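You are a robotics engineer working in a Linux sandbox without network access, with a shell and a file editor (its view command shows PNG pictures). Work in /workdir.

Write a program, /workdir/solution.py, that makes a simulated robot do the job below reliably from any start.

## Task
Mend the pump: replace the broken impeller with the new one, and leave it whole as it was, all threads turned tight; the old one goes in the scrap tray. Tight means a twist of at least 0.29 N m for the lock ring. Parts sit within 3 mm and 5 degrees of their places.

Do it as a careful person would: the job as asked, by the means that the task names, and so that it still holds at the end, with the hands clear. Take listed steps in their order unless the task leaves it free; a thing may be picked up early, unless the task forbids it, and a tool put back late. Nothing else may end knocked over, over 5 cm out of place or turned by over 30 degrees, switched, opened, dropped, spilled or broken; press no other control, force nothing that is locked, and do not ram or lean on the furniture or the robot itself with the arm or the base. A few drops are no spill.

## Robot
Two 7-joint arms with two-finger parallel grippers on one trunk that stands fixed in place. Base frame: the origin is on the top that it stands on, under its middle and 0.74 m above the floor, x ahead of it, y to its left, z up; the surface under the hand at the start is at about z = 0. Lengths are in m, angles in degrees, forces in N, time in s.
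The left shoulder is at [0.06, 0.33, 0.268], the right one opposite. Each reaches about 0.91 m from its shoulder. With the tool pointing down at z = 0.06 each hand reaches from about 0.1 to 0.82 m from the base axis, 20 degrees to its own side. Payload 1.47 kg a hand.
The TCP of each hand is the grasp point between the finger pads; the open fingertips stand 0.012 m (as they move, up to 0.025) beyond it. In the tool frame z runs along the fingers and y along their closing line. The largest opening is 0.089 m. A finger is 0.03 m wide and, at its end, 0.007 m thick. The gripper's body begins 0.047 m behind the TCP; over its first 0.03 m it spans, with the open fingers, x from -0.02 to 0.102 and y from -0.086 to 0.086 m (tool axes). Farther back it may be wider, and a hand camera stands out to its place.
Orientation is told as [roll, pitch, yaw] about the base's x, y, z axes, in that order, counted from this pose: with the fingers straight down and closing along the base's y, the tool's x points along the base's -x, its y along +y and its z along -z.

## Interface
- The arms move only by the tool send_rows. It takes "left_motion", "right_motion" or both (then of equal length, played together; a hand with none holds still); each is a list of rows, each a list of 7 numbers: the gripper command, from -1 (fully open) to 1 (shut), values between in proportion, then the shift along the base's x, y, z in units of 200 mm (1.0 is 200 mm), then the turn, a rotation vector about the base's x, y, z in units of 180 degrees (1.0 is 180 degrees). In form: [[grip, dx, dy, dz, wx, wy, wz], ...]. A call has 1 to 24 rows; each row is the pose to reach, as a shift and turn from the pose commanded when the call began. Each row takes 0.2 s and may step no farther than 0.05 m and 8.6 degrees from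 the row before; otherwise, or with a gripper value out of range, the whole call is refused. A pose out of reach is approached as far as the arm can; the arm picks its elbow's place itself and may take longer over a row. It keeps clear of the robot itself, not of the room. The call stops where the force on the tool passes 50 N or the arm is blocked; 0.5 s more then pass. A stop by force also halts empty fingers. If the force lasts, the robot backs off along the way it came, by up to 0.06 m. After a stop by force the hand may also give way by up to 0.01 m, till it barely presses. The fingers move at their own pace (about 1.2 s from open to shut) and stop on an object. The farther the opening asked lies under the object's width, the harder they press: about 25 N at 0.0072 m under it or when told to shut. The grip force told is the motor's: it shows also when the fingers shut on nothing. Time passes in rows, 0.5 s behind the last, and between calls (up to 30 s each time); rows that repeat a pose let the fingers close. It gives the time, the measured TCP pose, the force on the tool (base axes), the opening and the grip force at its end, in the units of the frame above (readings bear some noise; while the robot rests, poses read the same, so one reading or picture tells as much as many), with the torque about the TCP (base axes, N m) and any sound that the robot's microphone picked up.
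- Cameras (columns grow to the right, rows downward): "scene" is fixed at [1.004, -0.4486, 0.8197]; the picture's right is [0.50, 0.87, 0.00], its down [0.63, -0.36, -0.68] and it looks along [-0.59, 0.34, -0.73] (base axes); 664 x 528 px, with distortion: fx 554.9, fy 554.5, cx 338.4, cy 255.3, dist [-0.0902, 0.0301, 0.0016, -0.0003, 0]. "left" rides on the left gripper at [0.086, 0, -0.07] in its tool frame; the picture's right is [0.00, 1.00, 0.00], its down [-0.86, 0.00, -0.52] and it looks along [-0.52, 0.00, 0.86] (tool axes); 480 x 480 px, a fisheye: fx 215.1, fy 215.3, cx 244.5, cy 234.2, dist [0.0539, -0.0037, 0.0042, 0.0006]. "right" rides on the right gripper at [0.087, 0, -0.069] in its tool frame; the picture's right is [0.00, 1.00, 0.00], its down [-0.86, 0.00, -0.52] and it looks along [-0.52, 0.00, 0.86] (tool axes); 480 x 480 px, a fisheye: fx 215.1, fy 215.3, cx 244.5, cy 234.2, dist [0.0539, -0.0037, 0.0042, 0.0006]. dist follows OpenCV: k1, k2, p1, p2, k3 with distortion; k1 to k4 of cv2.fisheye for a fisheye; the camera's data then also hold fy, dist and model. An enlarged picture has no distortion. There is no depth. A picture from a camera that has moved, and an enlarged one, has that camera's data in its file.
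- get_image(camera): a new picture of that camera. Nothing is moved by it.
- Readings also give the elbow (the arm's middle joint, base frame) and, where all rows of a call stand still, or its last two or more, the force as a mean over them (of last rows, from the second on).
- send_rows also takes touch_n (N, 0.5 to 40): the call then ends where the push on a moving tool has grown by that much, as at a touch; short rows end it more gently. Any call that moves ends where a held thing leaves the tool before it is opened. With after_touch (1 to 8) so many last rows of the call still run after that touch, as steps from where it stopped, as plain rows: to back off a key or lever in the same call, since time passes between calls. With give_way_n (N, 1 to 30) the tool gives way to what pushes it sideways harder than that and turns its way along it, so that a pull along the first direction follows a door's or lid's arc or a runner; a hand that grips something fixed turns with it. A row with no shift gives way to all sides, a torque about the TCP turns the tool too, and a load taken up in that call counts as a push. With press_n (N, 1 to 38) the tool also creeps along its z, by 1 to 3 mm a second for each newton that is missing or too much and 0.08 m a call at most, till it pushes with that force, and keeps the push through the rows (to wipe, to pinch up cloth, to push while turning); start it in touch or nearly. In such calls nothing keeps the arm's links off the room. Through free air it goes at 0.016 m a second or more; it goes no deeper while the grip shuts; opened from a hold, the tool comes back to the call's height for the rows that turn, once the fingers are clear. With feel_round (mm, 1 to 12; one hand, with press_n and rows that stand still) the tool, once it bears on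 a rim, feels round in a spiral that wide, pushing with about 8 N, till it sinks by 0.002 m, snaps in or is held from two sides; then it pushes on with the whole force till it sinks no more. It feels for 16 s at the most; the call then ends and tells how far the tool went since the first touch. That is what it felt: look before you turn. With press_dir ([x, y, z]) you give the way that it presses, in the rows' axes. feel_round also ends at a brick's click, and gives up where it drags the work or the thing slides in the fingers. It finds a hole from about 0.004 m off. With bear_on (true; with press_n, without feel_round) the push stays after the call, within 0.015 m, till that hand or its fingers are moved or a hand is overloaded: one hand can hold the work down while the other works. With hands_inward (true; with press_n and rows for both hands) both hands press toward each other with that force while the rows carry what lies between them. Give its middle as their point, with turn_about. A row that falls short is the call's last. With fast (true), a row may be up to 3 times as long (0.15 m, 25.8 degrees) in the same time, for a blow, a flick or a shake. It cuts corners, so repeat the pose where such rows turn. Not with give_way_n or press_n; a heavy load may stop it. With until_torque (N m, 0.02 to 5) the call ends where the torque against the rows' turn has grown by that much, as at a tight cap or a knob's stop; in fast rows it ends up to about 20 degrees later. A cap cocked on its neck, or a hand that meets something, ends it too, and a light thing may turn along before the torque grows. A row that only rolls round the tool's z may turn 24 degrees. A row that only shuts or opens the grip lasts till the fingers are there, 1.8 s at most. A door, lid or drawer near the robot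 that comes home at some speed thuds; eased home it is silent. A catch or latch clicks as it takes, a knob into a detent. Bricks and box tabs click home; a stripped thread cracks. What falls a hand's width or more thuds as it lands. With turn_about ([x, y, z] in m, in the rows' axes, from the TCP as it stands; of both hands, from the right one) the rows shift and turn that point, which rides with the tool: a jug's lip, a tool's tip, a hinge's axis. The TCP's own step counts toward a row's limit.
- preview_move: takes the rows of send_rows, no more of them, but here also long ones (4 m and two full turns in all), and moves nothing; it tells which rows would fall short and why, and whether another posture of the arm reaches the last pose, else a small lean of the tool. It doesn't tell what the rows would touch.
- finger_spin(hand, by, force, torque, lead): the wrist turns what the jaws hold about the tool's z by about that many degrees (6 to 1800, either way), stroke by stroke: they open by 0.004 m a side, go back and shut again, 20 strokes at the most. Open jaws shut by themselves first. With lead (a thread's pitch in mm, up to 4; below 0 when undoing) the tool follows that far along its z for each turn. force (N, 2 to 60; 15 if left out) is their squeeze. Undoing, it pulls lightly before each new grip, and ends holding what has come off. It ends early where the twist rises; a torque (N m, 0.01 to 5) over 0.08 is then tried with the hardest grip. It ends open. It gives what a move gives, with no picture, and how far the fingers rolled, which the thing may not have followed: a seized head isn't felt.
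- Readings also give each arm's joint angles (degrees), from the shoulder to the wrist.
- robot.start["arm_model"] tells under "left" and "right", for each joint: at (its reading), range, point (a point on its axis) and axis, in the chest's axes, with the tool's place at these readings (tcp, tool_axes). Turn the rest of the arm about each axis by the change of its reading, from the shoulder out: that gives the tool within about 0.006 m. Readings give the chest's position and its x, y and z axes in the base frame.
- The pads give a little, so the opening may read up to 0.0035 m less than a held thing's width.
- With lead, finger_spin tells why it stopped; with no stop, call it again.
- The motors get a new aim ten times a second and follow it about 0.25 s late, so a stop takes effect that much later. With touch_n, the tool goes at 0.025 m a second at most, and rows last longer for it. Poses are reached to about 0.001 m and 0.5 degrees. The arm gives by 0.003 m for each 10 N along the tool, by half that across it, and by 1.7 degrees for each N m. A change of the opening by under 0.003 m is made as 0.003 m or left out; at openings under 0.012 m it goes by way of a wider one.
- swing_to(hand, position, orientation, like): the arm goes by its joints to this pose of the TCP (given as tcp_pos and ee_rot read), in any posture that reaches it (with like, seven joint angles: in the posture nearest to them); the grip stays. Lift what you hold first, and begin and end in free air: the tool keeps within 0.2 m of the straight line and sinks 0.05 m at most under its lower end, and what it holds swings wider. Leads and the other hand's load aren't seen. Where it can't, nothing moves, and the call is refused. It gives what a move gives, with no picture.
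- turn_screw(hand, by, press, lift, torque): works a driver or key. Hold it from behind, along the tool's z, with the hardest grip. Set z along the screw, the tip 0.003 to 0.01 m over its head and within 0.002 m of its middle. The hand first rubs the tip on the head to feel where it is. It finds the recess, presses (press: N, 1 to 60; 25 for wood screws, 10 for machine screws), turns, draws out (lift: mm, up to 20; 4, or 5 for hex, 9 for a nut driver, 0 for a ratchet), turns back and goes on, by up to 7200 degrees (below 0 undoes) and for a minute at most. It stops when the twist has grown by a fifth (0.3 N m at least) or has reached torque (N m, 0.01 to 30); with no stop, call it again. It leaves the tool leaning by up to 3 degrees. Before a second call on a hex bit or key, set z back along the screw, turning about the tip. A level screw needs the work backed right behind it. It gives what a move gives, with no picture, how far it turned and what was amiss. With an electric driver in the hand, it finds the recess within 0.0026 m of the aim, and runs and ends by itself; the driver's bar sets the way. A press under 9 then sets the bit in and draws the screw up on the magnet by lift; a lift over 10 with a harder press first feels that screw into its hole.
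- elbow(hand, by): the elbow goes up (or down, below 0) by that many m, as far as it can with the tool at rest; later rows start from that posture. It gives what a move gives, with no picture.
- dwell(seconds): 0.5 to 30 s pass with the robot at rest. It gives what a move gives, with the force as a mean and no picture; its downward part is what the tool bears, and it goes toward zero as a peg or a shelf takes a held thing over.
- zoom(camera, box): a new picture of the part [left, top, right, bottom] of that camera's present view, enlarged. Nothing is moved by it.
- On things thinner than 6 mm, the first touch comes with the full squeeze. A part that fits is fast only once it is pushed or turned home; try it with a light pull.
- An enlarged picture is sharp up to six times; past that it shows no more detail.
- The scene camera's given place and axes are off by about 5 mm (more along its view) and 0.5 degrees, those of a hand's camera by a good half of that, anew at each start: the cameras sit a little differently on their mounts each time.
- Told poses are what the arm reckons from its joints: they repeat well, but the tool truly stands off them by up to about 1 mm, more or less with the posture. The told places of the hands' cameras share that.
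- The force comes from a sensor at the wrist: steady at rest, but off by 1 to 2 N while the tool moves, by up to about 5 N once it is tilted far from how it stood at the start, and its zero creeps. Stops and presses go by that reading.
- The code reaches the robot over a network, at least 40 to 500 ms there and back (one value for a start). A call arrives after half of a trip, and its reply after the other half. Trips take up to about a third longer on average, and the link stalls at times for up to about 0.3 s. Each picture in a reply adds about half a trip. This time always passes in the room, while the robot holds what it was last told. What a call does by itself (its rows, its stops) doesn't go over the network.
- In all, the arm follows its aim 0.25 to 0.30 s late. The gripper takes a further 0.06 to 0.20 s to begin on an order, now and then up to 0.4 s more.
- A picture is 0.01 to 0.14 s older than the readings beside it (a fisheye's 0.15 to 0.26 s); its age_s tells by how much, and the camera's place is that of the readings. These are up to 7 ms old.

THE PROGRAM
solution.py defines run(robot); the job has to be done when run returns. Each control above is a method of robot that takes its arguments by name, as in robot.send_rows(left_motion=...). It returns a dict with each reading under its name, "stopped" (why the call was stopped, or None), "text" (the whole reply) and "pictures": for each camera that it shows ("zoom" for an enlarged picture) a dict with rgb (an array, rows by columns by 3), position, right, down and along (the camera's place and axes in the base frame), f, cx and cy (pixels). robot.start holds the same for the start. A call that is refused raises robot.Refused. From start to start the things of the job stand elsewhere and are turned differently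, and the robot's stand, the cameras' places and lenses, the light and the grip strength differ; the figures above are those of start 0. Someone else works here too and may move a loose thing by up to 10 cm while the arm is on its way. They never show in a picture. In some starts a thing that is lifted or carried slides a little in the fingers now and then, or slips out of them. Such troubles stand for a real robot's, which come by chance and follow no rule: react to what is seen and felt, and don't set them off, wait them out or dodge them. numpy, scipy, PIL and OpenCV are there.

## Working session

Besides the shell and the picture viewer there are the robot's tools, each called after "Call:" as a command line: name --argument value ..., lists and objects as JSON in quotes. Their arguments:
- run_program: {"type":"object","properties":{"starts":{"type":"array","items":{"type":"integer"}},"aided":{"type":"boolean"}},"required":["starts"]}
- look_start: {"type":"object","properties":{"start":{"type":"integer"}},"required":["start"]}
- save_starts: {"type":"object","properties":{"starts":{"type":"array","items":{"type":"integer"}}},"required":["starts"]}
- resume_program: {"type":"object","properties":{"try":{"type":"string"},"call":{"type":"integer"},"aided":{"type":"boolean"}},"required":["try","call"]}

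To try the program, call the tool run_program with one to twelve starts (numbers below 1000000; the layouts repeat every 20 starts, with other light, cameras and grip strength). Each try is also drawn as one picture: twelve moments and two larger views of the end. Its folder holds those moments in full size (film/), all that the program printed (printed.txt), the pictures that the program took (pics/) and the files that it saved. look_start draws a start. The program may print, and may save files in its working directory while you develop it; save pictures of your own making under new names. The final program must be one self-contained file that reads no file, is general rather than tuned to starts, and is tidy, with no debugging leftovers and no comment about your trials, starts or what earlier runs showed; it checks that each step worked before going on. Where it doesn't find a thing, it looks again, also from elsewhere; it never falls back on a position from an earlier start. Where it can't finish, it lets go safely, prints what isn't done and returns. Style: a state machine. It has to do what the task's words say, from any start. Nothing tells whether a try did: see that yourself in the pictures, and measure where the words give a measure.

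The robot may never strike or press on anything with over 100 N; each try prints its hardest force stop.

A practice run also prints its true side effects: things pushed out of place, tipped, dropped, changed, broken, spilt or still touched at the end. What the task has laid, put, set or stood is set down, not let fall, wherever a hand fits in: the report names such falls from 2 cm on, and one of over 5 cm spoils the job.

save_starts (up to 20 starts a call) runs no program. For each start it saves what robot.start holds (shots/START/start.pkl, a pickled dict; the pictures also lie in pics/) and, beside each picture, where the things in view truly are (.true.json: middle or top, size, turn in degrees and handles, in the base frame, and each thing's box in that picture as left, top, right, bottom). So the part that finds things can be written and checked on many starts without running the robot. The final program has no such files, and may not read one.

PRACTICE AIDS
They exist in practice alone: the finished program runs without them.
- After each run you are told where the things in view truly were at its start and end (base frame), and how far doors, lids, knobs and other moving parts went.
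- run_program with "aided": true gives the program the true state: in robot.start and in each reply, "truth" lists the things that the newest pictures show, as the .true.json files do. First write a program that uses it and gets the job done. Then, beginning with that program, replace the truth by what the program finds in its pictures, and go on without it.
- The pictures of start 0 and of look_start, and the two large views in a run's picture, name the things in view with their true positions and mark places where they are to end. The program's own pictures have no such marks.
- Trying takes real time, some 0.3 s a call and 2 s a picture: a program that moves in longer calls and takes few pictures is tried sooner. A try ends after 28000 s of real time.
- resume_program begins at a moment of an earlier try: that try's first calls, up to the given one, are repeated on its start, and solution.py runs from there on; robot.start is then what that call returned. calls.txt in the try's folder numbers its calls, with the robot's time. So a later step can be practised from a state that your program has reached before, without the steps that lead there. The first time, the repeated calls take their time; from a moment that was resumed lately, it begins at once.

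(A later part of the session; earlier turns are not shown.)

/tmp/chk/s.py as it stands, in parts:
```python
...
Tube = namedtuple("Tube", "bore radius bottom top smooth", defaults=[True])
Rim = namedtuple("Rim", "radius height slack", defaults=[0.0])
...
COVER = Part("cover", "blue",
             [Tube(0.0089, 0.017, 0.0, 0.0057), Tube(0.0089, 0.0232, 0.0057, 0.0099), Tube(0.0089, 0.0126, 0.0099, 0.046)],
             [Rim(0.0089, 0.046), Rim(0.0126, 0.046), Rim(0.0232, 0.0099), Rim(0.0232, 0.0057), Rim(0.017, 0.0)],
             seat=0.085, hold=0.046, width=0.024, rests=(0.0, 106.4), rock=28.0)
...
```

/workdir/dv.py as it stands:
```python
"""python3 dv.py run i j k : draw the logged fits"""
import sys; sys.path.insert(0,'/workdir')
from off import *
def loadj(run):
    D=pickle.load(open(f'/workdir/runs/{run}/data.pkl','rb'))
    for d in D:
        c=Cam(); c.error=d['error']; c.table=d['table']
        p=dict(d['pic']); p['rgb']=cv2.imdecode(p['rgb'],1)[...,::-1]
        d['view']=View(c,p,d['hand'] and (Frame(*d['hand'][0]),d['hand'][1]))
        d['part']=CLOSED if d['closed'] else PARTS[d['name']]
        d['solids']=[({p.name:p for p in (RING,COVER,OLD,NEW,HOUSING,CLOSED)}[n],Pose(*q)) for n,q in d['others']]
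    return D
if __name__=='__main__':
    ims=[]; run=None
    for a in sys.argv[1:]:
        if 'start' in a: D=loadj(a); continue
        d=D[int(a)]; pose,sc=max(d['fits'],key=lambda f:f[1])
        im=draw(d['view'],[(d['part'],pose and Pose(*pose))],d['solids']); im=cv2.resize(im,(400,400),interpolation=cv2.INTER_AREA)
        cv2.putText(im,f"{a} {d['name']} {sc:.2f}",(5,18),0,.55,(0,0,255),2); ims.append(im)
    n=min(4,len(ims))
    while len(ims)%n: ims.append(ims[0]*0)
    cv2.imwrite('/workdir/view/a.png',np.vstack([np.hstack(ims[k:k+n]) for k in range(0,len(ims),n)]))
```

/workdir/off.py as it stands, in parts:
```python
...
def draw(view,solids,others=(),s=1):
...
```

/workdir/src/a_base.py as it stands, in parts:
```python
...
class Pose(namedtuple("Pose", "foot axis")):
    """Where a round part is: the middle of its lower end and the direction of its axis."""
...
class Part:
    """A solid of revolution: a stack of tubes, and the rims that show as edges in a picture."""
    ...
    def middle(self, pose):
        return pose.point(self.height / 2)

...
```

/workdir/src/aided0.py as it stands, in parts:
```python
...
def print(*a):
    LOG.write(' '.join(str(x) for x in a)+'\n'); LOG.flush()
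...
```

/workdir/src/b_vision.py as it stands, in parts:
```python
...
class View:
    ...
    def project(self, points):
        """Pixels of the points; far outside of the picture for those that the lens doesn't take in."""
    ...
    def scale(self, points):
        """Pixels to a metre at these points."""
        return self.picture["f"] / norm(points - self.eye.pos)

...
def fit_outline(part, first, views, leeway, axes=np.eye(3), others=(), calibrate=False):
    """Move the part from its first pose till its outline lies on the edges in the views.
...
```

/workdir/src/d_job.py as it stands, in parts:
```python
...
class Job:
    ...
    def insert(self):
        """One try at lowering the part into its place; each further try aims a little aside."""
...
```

```bash
cd /workdir && grep -E "INSERT|foot|measure_grip|  ! |fit#.*cover" runs/022_start16/log.txt | sed -n '/INSERT \[2\]/,/INSERT \[1\]/p' | cut -c1-130 | head -130; grep -n "calibrated" runs/02[12]*/log.txt | cut -c1-150
```

```text
 412.4 INSERT [2] left tcp [529.9 209.7 190. ] tw -0 gap 0.0245 held [ 0.1  0.4 46. ] ang -0.1
      ! 414.1 [0.4863, 0.1328, 0.1899] [0.1, 0.0, 0.1] [-0.01, 0.02, -0.01] ['heard: thud', 'stopped in row 5 (left hand): the hel
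    fit#32 cover left n1 sc 0.00 none truth [0.546, 0.239, 0.023] 0 (0.1s)
    fit#32 cover left n146 sc 0.00 none truth [0.546, 0.239, 0.023] 0 (1.0s)
    fit#33 cover left n1 sc 0.00 none truth [0.546, 0.239, 0.023] 0 (0.1s)
    fit#33 cover left n146 sc 0.00 none truth [0.546, 0.239, 0.023] 0 (1.0s)
    fit#34 cover left n1 sc 0.84 mid [546.9 236.8  22.8] tilt 0.2 ERR [ 0.9 -2.2 -0.2] ttilt 0 (0.2s)
    fit#35 cover left n1 sc 0.96 mid [547.3 237.8  23.2] tilt 0.2 ERR [ 1.3 -1.2  0.2] ttilt 0 (0.1s)
    fit#36 cover left n1 sc 0.95 mid [547.4 237.7  23.5] tilt 0.3 ERR [ 1.4 -1.3  0.5] ttilt 0 (0.1s)
    fit#37 cover left n1 sc 0.97 mid [547.3 236.9 167.3] tilt 0.2 ERR [ 1.3 -1.1  0.3] ttilt 0 (0.1s)
    measure_grip True [ 0.4  0.4 45.8] 0.2
 461.7 INSERT [2] left tcp [547.  237.4 190.1] tw 0 gap 0.0245 held [ 0.4  0.4 45.8] ang 0.2
        foot [  0.9  -0.4 121.2]
    fit#38 cover left n1 sc 0.96 mid [452.3  72.8 144.8] tilt 0.1 ERR [ 1.3 -2.2 -0.2] ttilt 0 (0.1s)
    measure_grip True [ 0.6  0.1 45.5] 0.3
        foot [ -0.1  -0.5 106.1]
        foot [  0.5  -0.6 103.7]
        foot [ 0.4 -0.4 98.6]
        foot [ 0.3 -0.6 96.4]
        foot [ 0.3 -0.8 93.1]
        foot [ 0.9 -1.  91. ]
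      ! 482.1 [0.4516, 0.0725, 0.1365] [0.1, -0.1, 0.4] [-0.02, 0.0, 0.0] ["stopped in row 4 (left hand): the force on the tool ch
 484.1 INSERT [2] left tcp [451.5  72.9 166.9] tw -0 gap 0.0245 held [ 0.6  0.1 45.5] ang 0.3
    fit#39 cover left n1 sc 0.96 mid [450.5  74.3 144.1] tilt 0.3 ERR [ 1.5 -1.7  0.1] ttilt 0 (0.1s)
    measure_grip True [ 0.6  0.1 45.6] 0.3
        foot [ -0.9   0.5 106.9]
        foot [ -0.6   0.4 102.6]
        foot [-0.8  0.6 98.9]
        foot [-0.5  0.4 96.5]
        foot [-0.7  0.6 93.4]
        foot [-0.2  0.1 91.2]
      ! 500.7 [0.4505, 0.0736, 0.1368] [0.0, -0.2, 0.7] [0.04, 0.01, 0.0] ["stopped in row 4 (left hand): the force on the tool ch
 502.5 INSERT [2] left tcp [450.2  73.9 166.7] tw -0 gap 0.0245 held [ 0.6  0.1 45.6] ang 0.3
    fit#40 cover left n1 sc 0.97 mid [450.   72.6 144.3] tilt 0.3 ERR [ 1.  -1.4  0.3] ttilt 1 (0.1s)
    measure_grip True [ 0.8  0.2 45.3] 0.3
        foot [ -0.7  -0.6 106.5]
        foot [ -0.5  -1.  103. ]
        foot [-0.5 -0.8 98.4]
        foot [-0.3 -1.  96.5]
        foot [-0.5  0.2 92.9]
        foot [-0.4 -0.3 91.6]
      ! 519.1 [0.4502, 0.0733, 0.1369] [0.0, -0.2, 0.7] [0.04, -0.02, 0.0] ["stopped in row 4 (left hand): the force on the tool c
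 520.9 INSERT [2] left tcp [450.4  73.5 166.9] tw -0 gap 0.0245 held [ 0.8  0.2 45.3] ang 0.3
    fit#41 cover left n1 sc 0.96 mid [450.7  73.7 144.1] tilt 0.4 ERR [ 0.7 -1.3  0.1] ttilt 1 (0.1s)
    measure_grip True [ 0.7  0.5 45.4] 0.2
        foot [ -0.2   0.3 106.5]
        foot [  0.3   0.9 103.4]
        foot [ 0.8  0.6 99. ]
        foot [ 0.9  0.6 95.8]
        foot [ 0.6  0.5 93.6]
        foot [ 0.9  0.6 91.5]
      ! 537.4 [0.452, 0.0742, 0.1369] [-0.2, -0.1, 0.7] [0.02, 0.0, 0.0] ["stopped in row 4 (left hand): the force on the tool cha
    fit#42 cover left n1 sc 0.97 mid [529.7 210.1  52.6] tilt 0.4 ERR [ 1.7 -0.9 -0.4] ttilt 0 (0.1s)
    measure_grip True [ 0.6  0.5 45.7] 0.2
      ! 553.6 [0.5293, 0.2109, 0.0459] [0.0, -0.2, 0.4] [0.02, -0.02, 0.0] ["stopped in row 6 (left hand): the force on the tool c
    fit#43 cover left n1 sc 0.87 mid [529.5 209.7  23.2] tilt 0.2 ERR [ 1.5 -1.3  0.2] ttilt 0 (0.1s)
    fit#44 cover left n1 sc 0.93 mid [529.3 210.   23.2] tilt 0.2 ERR [ 1.3 -1.   0.2] ttilt 0 (0.1s)
    fit#45 cover left n1 sc 0.95 mid [529.6 210.2  23.1] tilt 0.2 ERR [ 1.6 -0.8  0.1] ttilt 0 (0.1s)
    fit#46 cover left n1 sc 0.98 mid [528.6 209.7 167.6] tilt 0.3 ERR [ 1.6 -1.3  0.6] ttilt 0 (0.1s)
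    measure_grip True [-0.3  0.3 45.4] 0.3
 590.6 INSERT [2] left tcp [529.2 210.1 190. ] tw 0 gap 0.0239 held [-0.3  0.3 45.4] ang 0.3
        foot [  1.3  -1.1 121.1]
    fit#47 cover left n1 sc 0.96 mid [453.   71.9 144.3] tilt 0.1 ERR [ 1.  -2.1  0.3] ttilt 0 (0.1s)
    measure_grip True [ 0.2  0.1 45.3] 0.3
        foot [  0.5  -0.8 107.3]
        foot [  2.   -1.3 103.1]
        foot [ 1.  -0.9 98.7]
        foot [ 0.9 -0.9 96.8]
        foot [ 1.2 -1.  92.2]
        foot [ 1.5 -1.3 91.2]
      ! 610.5 [0.4525, 0.0719, 0.1365] [0.1, 0.0, 0.7] [-0.01, -0.01, 0.0] ["stopped in row 4 (left hand): the force on the tool c
 612.3 INSERT [2] left tcp [452.9  72.9 166.4] tw -0 gap 0.0239 held [ 0.2  0.1 45.3] ang 0.3
    fit#48 cover left n1 sc 0.96 mid [449.5  74.2 144.1] tilt 0.2 ERR [ 1.5 -1.8  0.1] ttilt 0 (0.1s)
    measure_grip True [ 0.   0.4 45.5] 0.3
        foot [ -0.8   0.7 106.4]
        foot [ -1.8   1.1 103.6]
        foot [-1.7  1.  98.2]
        foot [-0.3  0.5 96.4]
        foot [-1.4  0.8 92.9]
        foot [-1.   0.7 90.8]
      ! 628.9 [0.4504, 0.074, 0.1363] [-0.2, 0.1, 1.0] [-0.01, -0.02, 0.0] ["stopped in row 4 (left hand): the force on the tool c
 630.9 INSERT [2] left tcp [449.9  74.4 167. ] tw 0 gap 0.0239 held [ 0.   0.4 45.5] ang 0.3
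    fit#49 cover left n1 sc 0.96 mid [451.2  72.4 144.7] tilt 0.6 ERR [ 1.2 -1.6 -0.3] ttilt 1 (0.1s)
    measure_grip True [ 0.3  0.  45.4] 0.0
        foot [ -0.3  -0.4 107.4]
        foot [  0.4  -0.9 102.7]
        foot [ 0.4 -0.8 99. ]
        foot [-0.2 -1.6 96. ]
        foot [ 0.6 -1.  93. ]
        foot [ 0.6 -0.9 91. ]
      ! 647.2 [0.4515, 0.0723, 0.1364] [0.0, 0.2, 0.5] [-0.01, -0.01, 0.0] ["stopped in row 4 (left hand): the force on the tool c
 649.2 INSERT [2] left tcp [451.8  72.4 166.7] tw -0 gap 0.0239 held [ 0.3  0.  45.4] ang 0.0
    fit#50 cover left n1 sc 0.96 mid [449.9  74.  144.4] tilt 0.1 ERR [ 0.9 -2.   0.4] ttilt 0 (0.1s)
    measure_grip True [-0.2  0.4 45.1] 0.2
        foot [  0.3   1.4 107.2]
        foot [ -0.7   1.8 103.4]
        foot [-0.3  0.7 98.6]
        foot [-0.2  0.9 96.4]
        foot [-0.1  0.6 92.8]
        foot [ 0.1  0.3 85.5]
      ! 666.5 [0.4515, 0.0735, 0.1306] [0.0, -0.1, 1.0] [0.01, -0.02, 0.0] ["stopped in row 8 (left hand): the force on the tool c
    fit#51 cover left n1 sc 0.88 mid [451.4  73.6 108. ] tilt 0.1 ERR [ 1.4 -1.4 -0. ] ttilt 0 (0.1s)
    measure_grip True [ 0.2  0.4 23.4] 0.3
 714.7 INSERT [1] left tcp [451.  -80.4 190.6] tw 30 gap 0.0576 held [ 0.2  0.4 23.4] ang 0.3
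runs/021_start0/log.txt:12:    calibrated 0.93 mid [549.5 -74.9  88.9] tilt 0.1 ERR [-0.5  0.1 -0.1] ttilt 0 [ 0.2  4.2 -1.  -3.9  3.7  2.4]
runs/021_start1/log.txt:12:    calibrated 0.93 mid [448.8  74.7  89. ] tilt 0.0 ERR [-1.2 -0.3  0. ] ttilt 0 [-1.   0.1 -0.1 -3.5 -3.2  2. ]
runs/021_start15/log.txt:12:    calibrated 0.93 mid [225.9   0.4  89. ] tilt 0.0 ERR [0.9 0.4 0. ] ttilt 0 [-2.1  0.2 -0.3 -0.6  1.   0.7]
runs/021_start16/log.txt:12:    calibrated 0.94 mid [451.2  73.1  88.9] tilt 0.1 ERR [ 1.2 -1.9 -0.1] ttilt 0 [-1.2 -0.2  2.6 -1.4  1.6  1.6]
runs/021_start17/log.txt:16:    calibrated 0.93 mid [225.2  50.7  89. ] tilt 0.1 ERR [0.2 0.7 0. ] ttilt 0 [ 1.6  0.1  4.2 -3.2  2.3 -1.1]
runs/021_start7/log.txt:12:    calibrated 0.94 mid [549.6  73.7  89.1] tilt 0.0 ERR [-0.4 -1.3  0.1] ttilt 0 [ 4.7 -3.2 -0.2 -1.5 -2.6  4.3]
runs/022_start10/log.txt:13:    calibrated 0.94 mid [274.2  99.1  89. ] tilt 0.0 ERR [-0.8 -0.9 -0. ] ttilt 0 [-3.  -0.4 -2.3 -3.4  0.2  1.1]
runs/022_start16/log.txt:12:    calibrated 0.94 mid [451.   73.1  88.9] tilt 0.1 ERR [ 1.  -1.9 -0.1] ttilt 0 [-0.8  0.2  2.4 -0.2  0.1  3.6]
runs/022_start2/log.txt:12:    calibrated 0.93 mid [274.   49.1  89. ] tilt 0.1 ERR [-1.  -0.9  0. ] ttilt 0 [ 0.   1.4 -4.7 -3.8  0.5 -0.9]
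runs/022_start4/log.txt:12:    calibrated 0.89 mid [225.4   0.8  89. ] tilt 0.0 ERR [0.4 0.8 0. ] ttilt 0 [ 0.7 -1.8 -0.7 -5.2 -2.1  2.6]
runs/022_start5/log.txt:12:    calibrated 0.96 mid [275.7 101.   88.9] tilt 0.1 ERR [ 0.7  1.  -0.1] ttilt 0 [ 1.1  2.4 -8.6 -1.5 -0.  -2.8]
runs/022_start6/log.txt:12:    calibrated 0.95 mid [549.1 -74.8  89.1] tilt 0.0 ERR [-0.9  0.2  0.1] ttilt 0 [ 0.5 -0.2  5.  -1.1  1.3 -3.2]
runs/022_start8/log.txt:14:    calibrated 0.94 mid [275.4 101.   89. ] tilt 0.1 ERR [0.4 1.  0. ] ttilt 0 [-3.4 -2.4  0.3 -3.2  0.5  1.4]
runs/022_start9/log.txt:12:    calibrated 0.95 mid [548.7 -74.2  89. ] tilt 0.1 ERR [-1.3  0.8  0. ] ttilt 0 [ 0.9  1.8 -0.4 -5.6 -1.6  2. ]
```

```bash
cd /workdir && awk 'NR>0' runs/022_start16/calls.txt | grep -nE " (47[0-9]|48[0-4])\.[0-9]" | cut -c1-160; head -3 runs/022_start16/calls.txt | cut -c1-200; cat src/e3.py | head -70
```

```text
374:374 470.9 s send_rows
375:375 472.0 s send_rows
376:376 473.0 s send_rows
377:377 474.1 s send_rows
378:378 475.9 s send_rows
379:379 477.1 s send_rows
380:380 478.4 s send_rows
381:381 479.4 s send_rows
382:382 480.7 s send_rows
383:383 482.1 s send_rows
384:384 484.1 s send_rows
1 0.3 s get_image
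2 1.3 s send_rows
3 1.4 s zoom

import pickle
DATA=[]
def run(robot):
    try: run2(robot)
    finally: pickle.dump(DATA,open('data.pkl','wb'))
def run2(robot):
    R=Readings(robot); arms={s:Arm(R,s) for s in ('left','right')}; T={}
    def tru(name):
        for t in R.latest['truth']: T[t['name']]=t
        return T.get(name)
    c=at(tru('lock ring')['centre'],0); pyaw=tru('lock ring')['yaw']; tray=at(tru('pump scrap')['top'],0) if tru('pump scrap') else c+turn(UP*pyaw)@[-.27,0,0]
    a=arms['left' if c[1]>=0 else 'right']; b=arms['right' if c[1]>=0 else 'left']
    def keep(tag,v,name=None):
        if v is None: return
        p=dict(v.picture); p['rgb']=cv2.imencode('.png',p['rgb'])[1]
        DATA.append(dict(tag=tag,pic=p,hand=(tuple(v.hand[0]),v.hand[1]) if v.hand else None,table=v.camera.table,name=name,truth=tru(name),pump=c,cam=v.camera.name))
    def shot(tag,name,r=.045):
        a.wait(2); keep(tag,a.camera.close_up(np.array(tru(name)['centre']),r),name)
    p=at(b.aim.pos,max(b.aim.pos[2],.38)); b.go(b.frame(p,b.sense*30)); b.go(b.frame(at([.33,b.shoulder[1]*.8],.42),b.sense*30))
    sg=a.sense*np.sign(a.read('joint angles')[6])
    for z,tw in[(.33,120),(.33,0),(.33,-120),(.2,-120),(.2,0),(.2,120),(.125,120),(.125,0),(.125,-120)]:
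        a.go(a.frame(at(c,z),tw*sg))
        if z>.3:
            a.wait(); keep('wide',a.camera.wide()); shot('far','new impeller',.06)
            if tw==0: shot('farpump','lock ring',.06)
        else: shot('cal','lock ring',.055)
    a.go(a.frame(at(c,.125),-130)); a.fingers(.075); z=.103; a.go(a.frame(at(c,z),-130))
    for k in range(8):
        a.fingers(0); z+=.002*260/360; a.go(a.frame(at(c,z),130)); z0=a.tool.pos[2]
        a.play([a.aim.at_height(z+.003)]*4)
        if a.tool.pos[2]-z0>.002: break
        a.fingers(.072); a.go(a.frame(at(c,z),-130))
    Rp=turn(UP*pyaw)
    def spot(taken):
        best=None
        for u in np.arange(-.2,.21,.01):
            for v in np.arange(-.15,.03,.01):
                p=c+Rp@[u,v,0]; d=norm(p-a.shoulder)
                if not .24<d<.65 or p[0]<.14: continue
                cl=min([norm(p-c)-.07,norm(p-tray)-.09]+[norm(p-q)-.04 for q in taken]+[apart(T[n]['centre'],p)-r for n,r in(('new impeller',.02),('impeller holder',.055)) if n in T])
                s=min(cl,.07)-.05*norm(p-c)
                if best is None or s>best[0]: best=(s,p)
        return best[1]
    def lift(name):
        f=a.aim; a.go(f.moved(UP*.02),.005); a.go(f.moved(UP*.06),.01); a.go(f.at_height(.19),.02); shot('held',name)
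    def put(name,p,z,w):
        lift(name); a.go(a.frame(at(p,.19)),.02); shot('held',name); a.go(a.frame(at(p,z+.025)),.015); shot('held',name); a.go(a.frame(at(p,z-.006)),.003,touch_n=3); a.fingers(w); a.go(a.aim.at_height(.19)); shot('after',name,.06)
    def get(name,z,w):
        a.fingers(w)
        for i in range(3):
            p=np.array(tru(name)['centre']); ok=True
            for h in (.19,z+.035,z):
                a.go(a.frame(at(p,h))); shot('stand',name,.06 if h==.19 else .045)
                if apart(tru(name)['centre'],p)>.003: ok=False; a.go(a.aim.at_height(.19)); break
            if ok: break
        a.fingers(0); shot('gripped',name)
    s1=spot([]); put('lock ring',s1,.023,.075)
    get('pump cover',.131,.045); s2=spot([s1]); put('pump cover',s2,.046,.045)
    far=norm(tray-a.shoulder); d=(tray-a.shoulder)/far; tp=tray+(-.04*d if far>.6 else .03*d if far<.25 else 0)
    a.go(a.frame(at(c,.19))); robot.get_image(camera=a.side); a.wait()
    get('broken impeller',.118,.03); put('broken impeller',tp,.082,.03); keep('wide',a.camera.wide())
    get('new impeller',.076+tru('new impeller')['foot_top_z'][0],.03); put('new impeller',c,.117,.03)
    get('pump cover',.046,.045); put('pump cover',c,.131,.045)
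    get('lock ring',.024,.075); put('lock ring',c,.110,.075)
    print('done',tru('lock ring')['centre'],tru('pump cover')['centre'])
```

```bash
cd /workdir && cp solution.py /tmp/solution_dev_backup.py && cat > solution.py <<'EOF'
import numpy as np
def show(tag, r):
    ex = [l for l in r['text'].split('\n') if not l.startswith(('left_', 'right_', 'chest', 't:', 'left joints', 'right joints'))]
    t = [x for x in r.get('truth', []) if x['name'] == 'pump cover']
    print(tag, r['t'], r['left_tcp_pos'], r['left_ee_rot'], r['left_wrist_force'], r['left_wrist_torque'], r['left_finger_gap'], [e[:260] for e in ex], t and (t[0]['centre'], t[0]['tilt']))
def run(robot):
    show('start', robot.start)
    r = robot.send_rows(left_motion=[[1,0,0,0,0,0,0]]*3, press_n=6); show('press6', r)
    r = robot.send_rows(left_motion=[[1,0,0,0,0,0,0]]*3, press_n=8, feel_round=2); show('feel', r)
    r = robot.get_image(camera='left'); show('img', r)
    r = robot.zoom(camera='left', box=[160,140,330,310]); show('img', r)
EOF
```

```text
(no output)
```

Call:
resume_program --try "022_start16" --call 383 --aided true

```text
start 16: the program crashed; ended at 500 s after 3 calls; force stops 0; side effects: pump cover is still touched; picture: runs/023_start16/film.png
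truly, at the start (base frame, m): new impeller middle [0.427, 0.241, 0.035], turned -45.0 degrees; pump cover middle [0.45, 0.075, 0.108], turned 180.0 degrees; lock ring middle [0.45, 0.075, 0.089], turned 180.0 degrees; pump scrap top [0.72, 0.075, 0.004], turned 180.0 degrees; leaflet middle [0.478, -0.282, 0.133], turned -163.0 degrees; impeller holder middle [0.371, 0.21, 0.009], turned -147.0 degrees
truly, at the end (base frame, m): pump cover middle [0.449, 0.075, 0.109], turned 126.0 degrees; lock ring middle [0.45, -0.078, 0.01], turned -41.0 degrees; broken impeller middle [0.707, 0.079, 0.039], turned -170.0 degrees; pump scrap top [0.72, 0.075, 0.004], turned 180.0 degrees; impeller holder middle [0.371, 0.21, 0.009], turned -147.0 degrees; scrap tray middle [0.72, 0.075, 0.015], turned 180.0 degrees; leaflet middle [0.478, -0.282, 0.133], turned -163.0 degrees
start 482.1 [0.452, 0.0724, 0.1367] [0.0, -0.1, 146.5] [0.1, -0.1, 0.4] [-0.02, 0.0, 0.0] 0.0245 ["stopped in row 4 (left hand): the force on the tool changed by as much as was asked; the commanded pose now lies on the row's line, as far along as the tool got"] ([0.451, 0.074, 0.114], 0)
press6 483.3 [0.4523, 0.072, 0.1367] [0.0, -0.1, 146.6] [-3.1, 1.5, 7.9] [0.05, 0.06, 0.01] 0.0245 [] ([0.451, 0.073, 0.114], 0)
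feel 500.2 [0.4499, 0.0748, 0.1304] [1.2, -0.1, 148.1] [-0.5, -0.7, 8.3] [0.16, 0.08, 0.01] 0.0232 ['the left tool went since the first touch: [-0.0021, 0.0026, -0.0063]'] ([0.449, 0.075, 0.109], 2)
Traceback (most recent call last):
  File "solution.py", line 10, in run
    r = robot.get_image(camera='left'); show('img', r)
                                        ~~~~^^^^^^^^^^
  File "solution.py", line 5, in show
    print(tag, r['t'], r['left_tcp_pos'], r['left_ee_rot'], r['left_wrist_force'], r['left_wrist_torque'], r['left_finger_gap'], [e[:260] for e in ex], t and (t[0]['centre'], t[0]['tilt']))
               ~^^^^^
KeyError: 't'
```

```bash
cd /workdir && cp /tmp/solution_dev_backup.py solution.py && cat > /tmp/t6.py <<'EOF'
import sys; sys.path.insert(0,'/workdir')
from dv import *
D=loadj('022_start8')
ims=[]
for i in (31,32):
    d=D[i]; v=d['view']; pose,sc=max(d['fits'],key=lambda f:f[1]); pose=Pose(*pose)
    raw=(255*(v.picture['rgb'][...,::-1]/255.)**.7).astype(np.uint8)
    im=draw(v,[(COVER,pose)],d['solids'])
    c=v.project(COVER.middle(pose)); h=int(.04*v.scale(pose.foot)); x,y=np.clip(c.astype(int),h,len(raw)-h)
    ims.append(np.vstack([cv2.resize(a[y-h:y+h,x-h:x+h],(450,450)) for a in (raw,im)]))
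cv2.imwrite('view/a.png',np.hstack(ims))
EOF
python3 /tmp/t6.py
```

```text
(no output)
```

View /workdir/view/a.png

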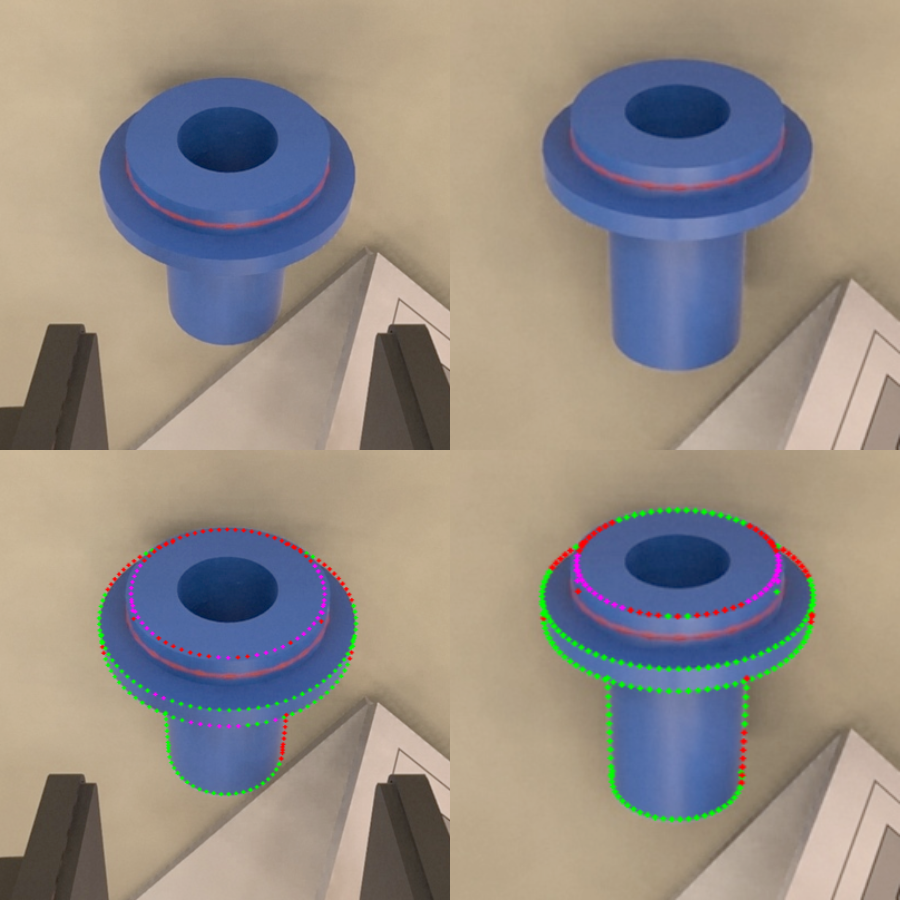

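```bash
cd /workdir && cat > /tmp/t7.py <<'EOF'
import sys; sys.path.insert(0,'/workdir')
from dv import *
import glob
items=[]
for run in ['022_start8','022_start16','022_start2','021_start7','022_start9']:
    for i,d in enumerate(loadj(run)):
        if d['part'] is COVER:
            pose,sc=max(d['fits'],key=lambda f:f[1])
            if sc>.45: items.append((run,i,d,Pose(*pose),sc))
ly=[x for x in items if x[3].tilt>60]; up=[x for x in items if x[3].tilt<60][::6]
print(len(ly),len(up))
def mk(rs=.0177,rf=.0232,h1=.0057,h2=.0099,rn=.0126,rb=.0089,H=.046):
    return Part("cover","blue",[Tube(rb,rs,0,h1),Tube(rb,rf,h1,h2),Tube(rb,rn,h2,H)],[Rim(rb,H),Rim(rn,H),Rim(rf,h2),Rim(rf,h1),Rim(rs,0),Rim(rb,0)])
def ev(**k):
    p=mk(**k); out=[]
    for S in (ly,up):
        out.append(np.mean([fit_outline(p,pose,[d['view']],[.01,.01,.005,4,4,4],others=d['solids']).score for _,_,d,pose,_ in S]))
    print(k,np.round(out,3),flush=True)
print(np.mean([x[4] for x in ly]),np.mean([x[4] for x in up]))
ev()
for k,vs in dict(rs=(.0174,.018),rf=(.0228,.023),h1=(.0054,.006),h2=(.0102,),rn=(.0124,.0122),rb=(.0087,.0091)).items():
    for v in vs: ev(**{k:v})
EOF
python3 /tmp/t7.py
```

```text
13 12
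0.7772740584153396 0.9095906416575114
{} [0.85 0.9 ]
{'rs': 0.0174} [0.81 0.9 ]
{'rs': 0.018} [0.88 0.9 ]
{'rf': 0.0228} [0.85 0.84]
{'rf': 0.023} [0.86 0.89]
{'h1': 0.0054} [0.74 0.9 ]
{'h1': 0.006} [0.85 0.9 ]
{'h2': 0.0102} [0.83 0.9 ]
{'rn': 0.0124} [0.88 0.9 ]
{'rn': 0.0122} [0.88 0.84]
{'rb': 0.0087} [0.85 0.89]
{'rb': 0.0091} [0.84 0.89]
```

```bash
cd /workdir && cat >> /tmp/t7.py <<'EOF'
print('--')
for k in (dict(rs=.018,rn=.0124,rf=.0231,h1=.0058),dict(rs=.0183,rn=.0124,rf=.0231,h1=.0058),dict(rs=.018,rn=.0124,rf=.0231,h1=.0059,h2=.01),dict(rs=.0179,rn=.0125,rf=.0231,h1=.0059,h2=.01,rb=.0089)): ev(**k)
EOF
sed -i 's/^for k,vs in dict/for k,vs in {}.items() and dict/' /tmp/t7.py; python3 /tmp/t7.py | tail -4
```

```text
{'rs': 0.018, 'rn': 0.0124, 'rf': 0.0231, 'h1': 0.0058} [0.91 0.9 ]
{'rs': 0.0183, 'rn': 0.0124, 'rf': 0.0231, 'h1': 0.0058} [0.88 0.9 ]
{'rs': 0.018, 'rn': 0.0124, 'rf': 0.0231, 'h1': 0.0059, 'h2': 0.01} [0.91 0.9 ]
{'rs': 0.0179, 'rn': 0.0125, 'rf': 0.0231, 'h1': 0.0059, 'h2': 0.01, 'rb': 0.0089} [0.89 0.9 ]
```

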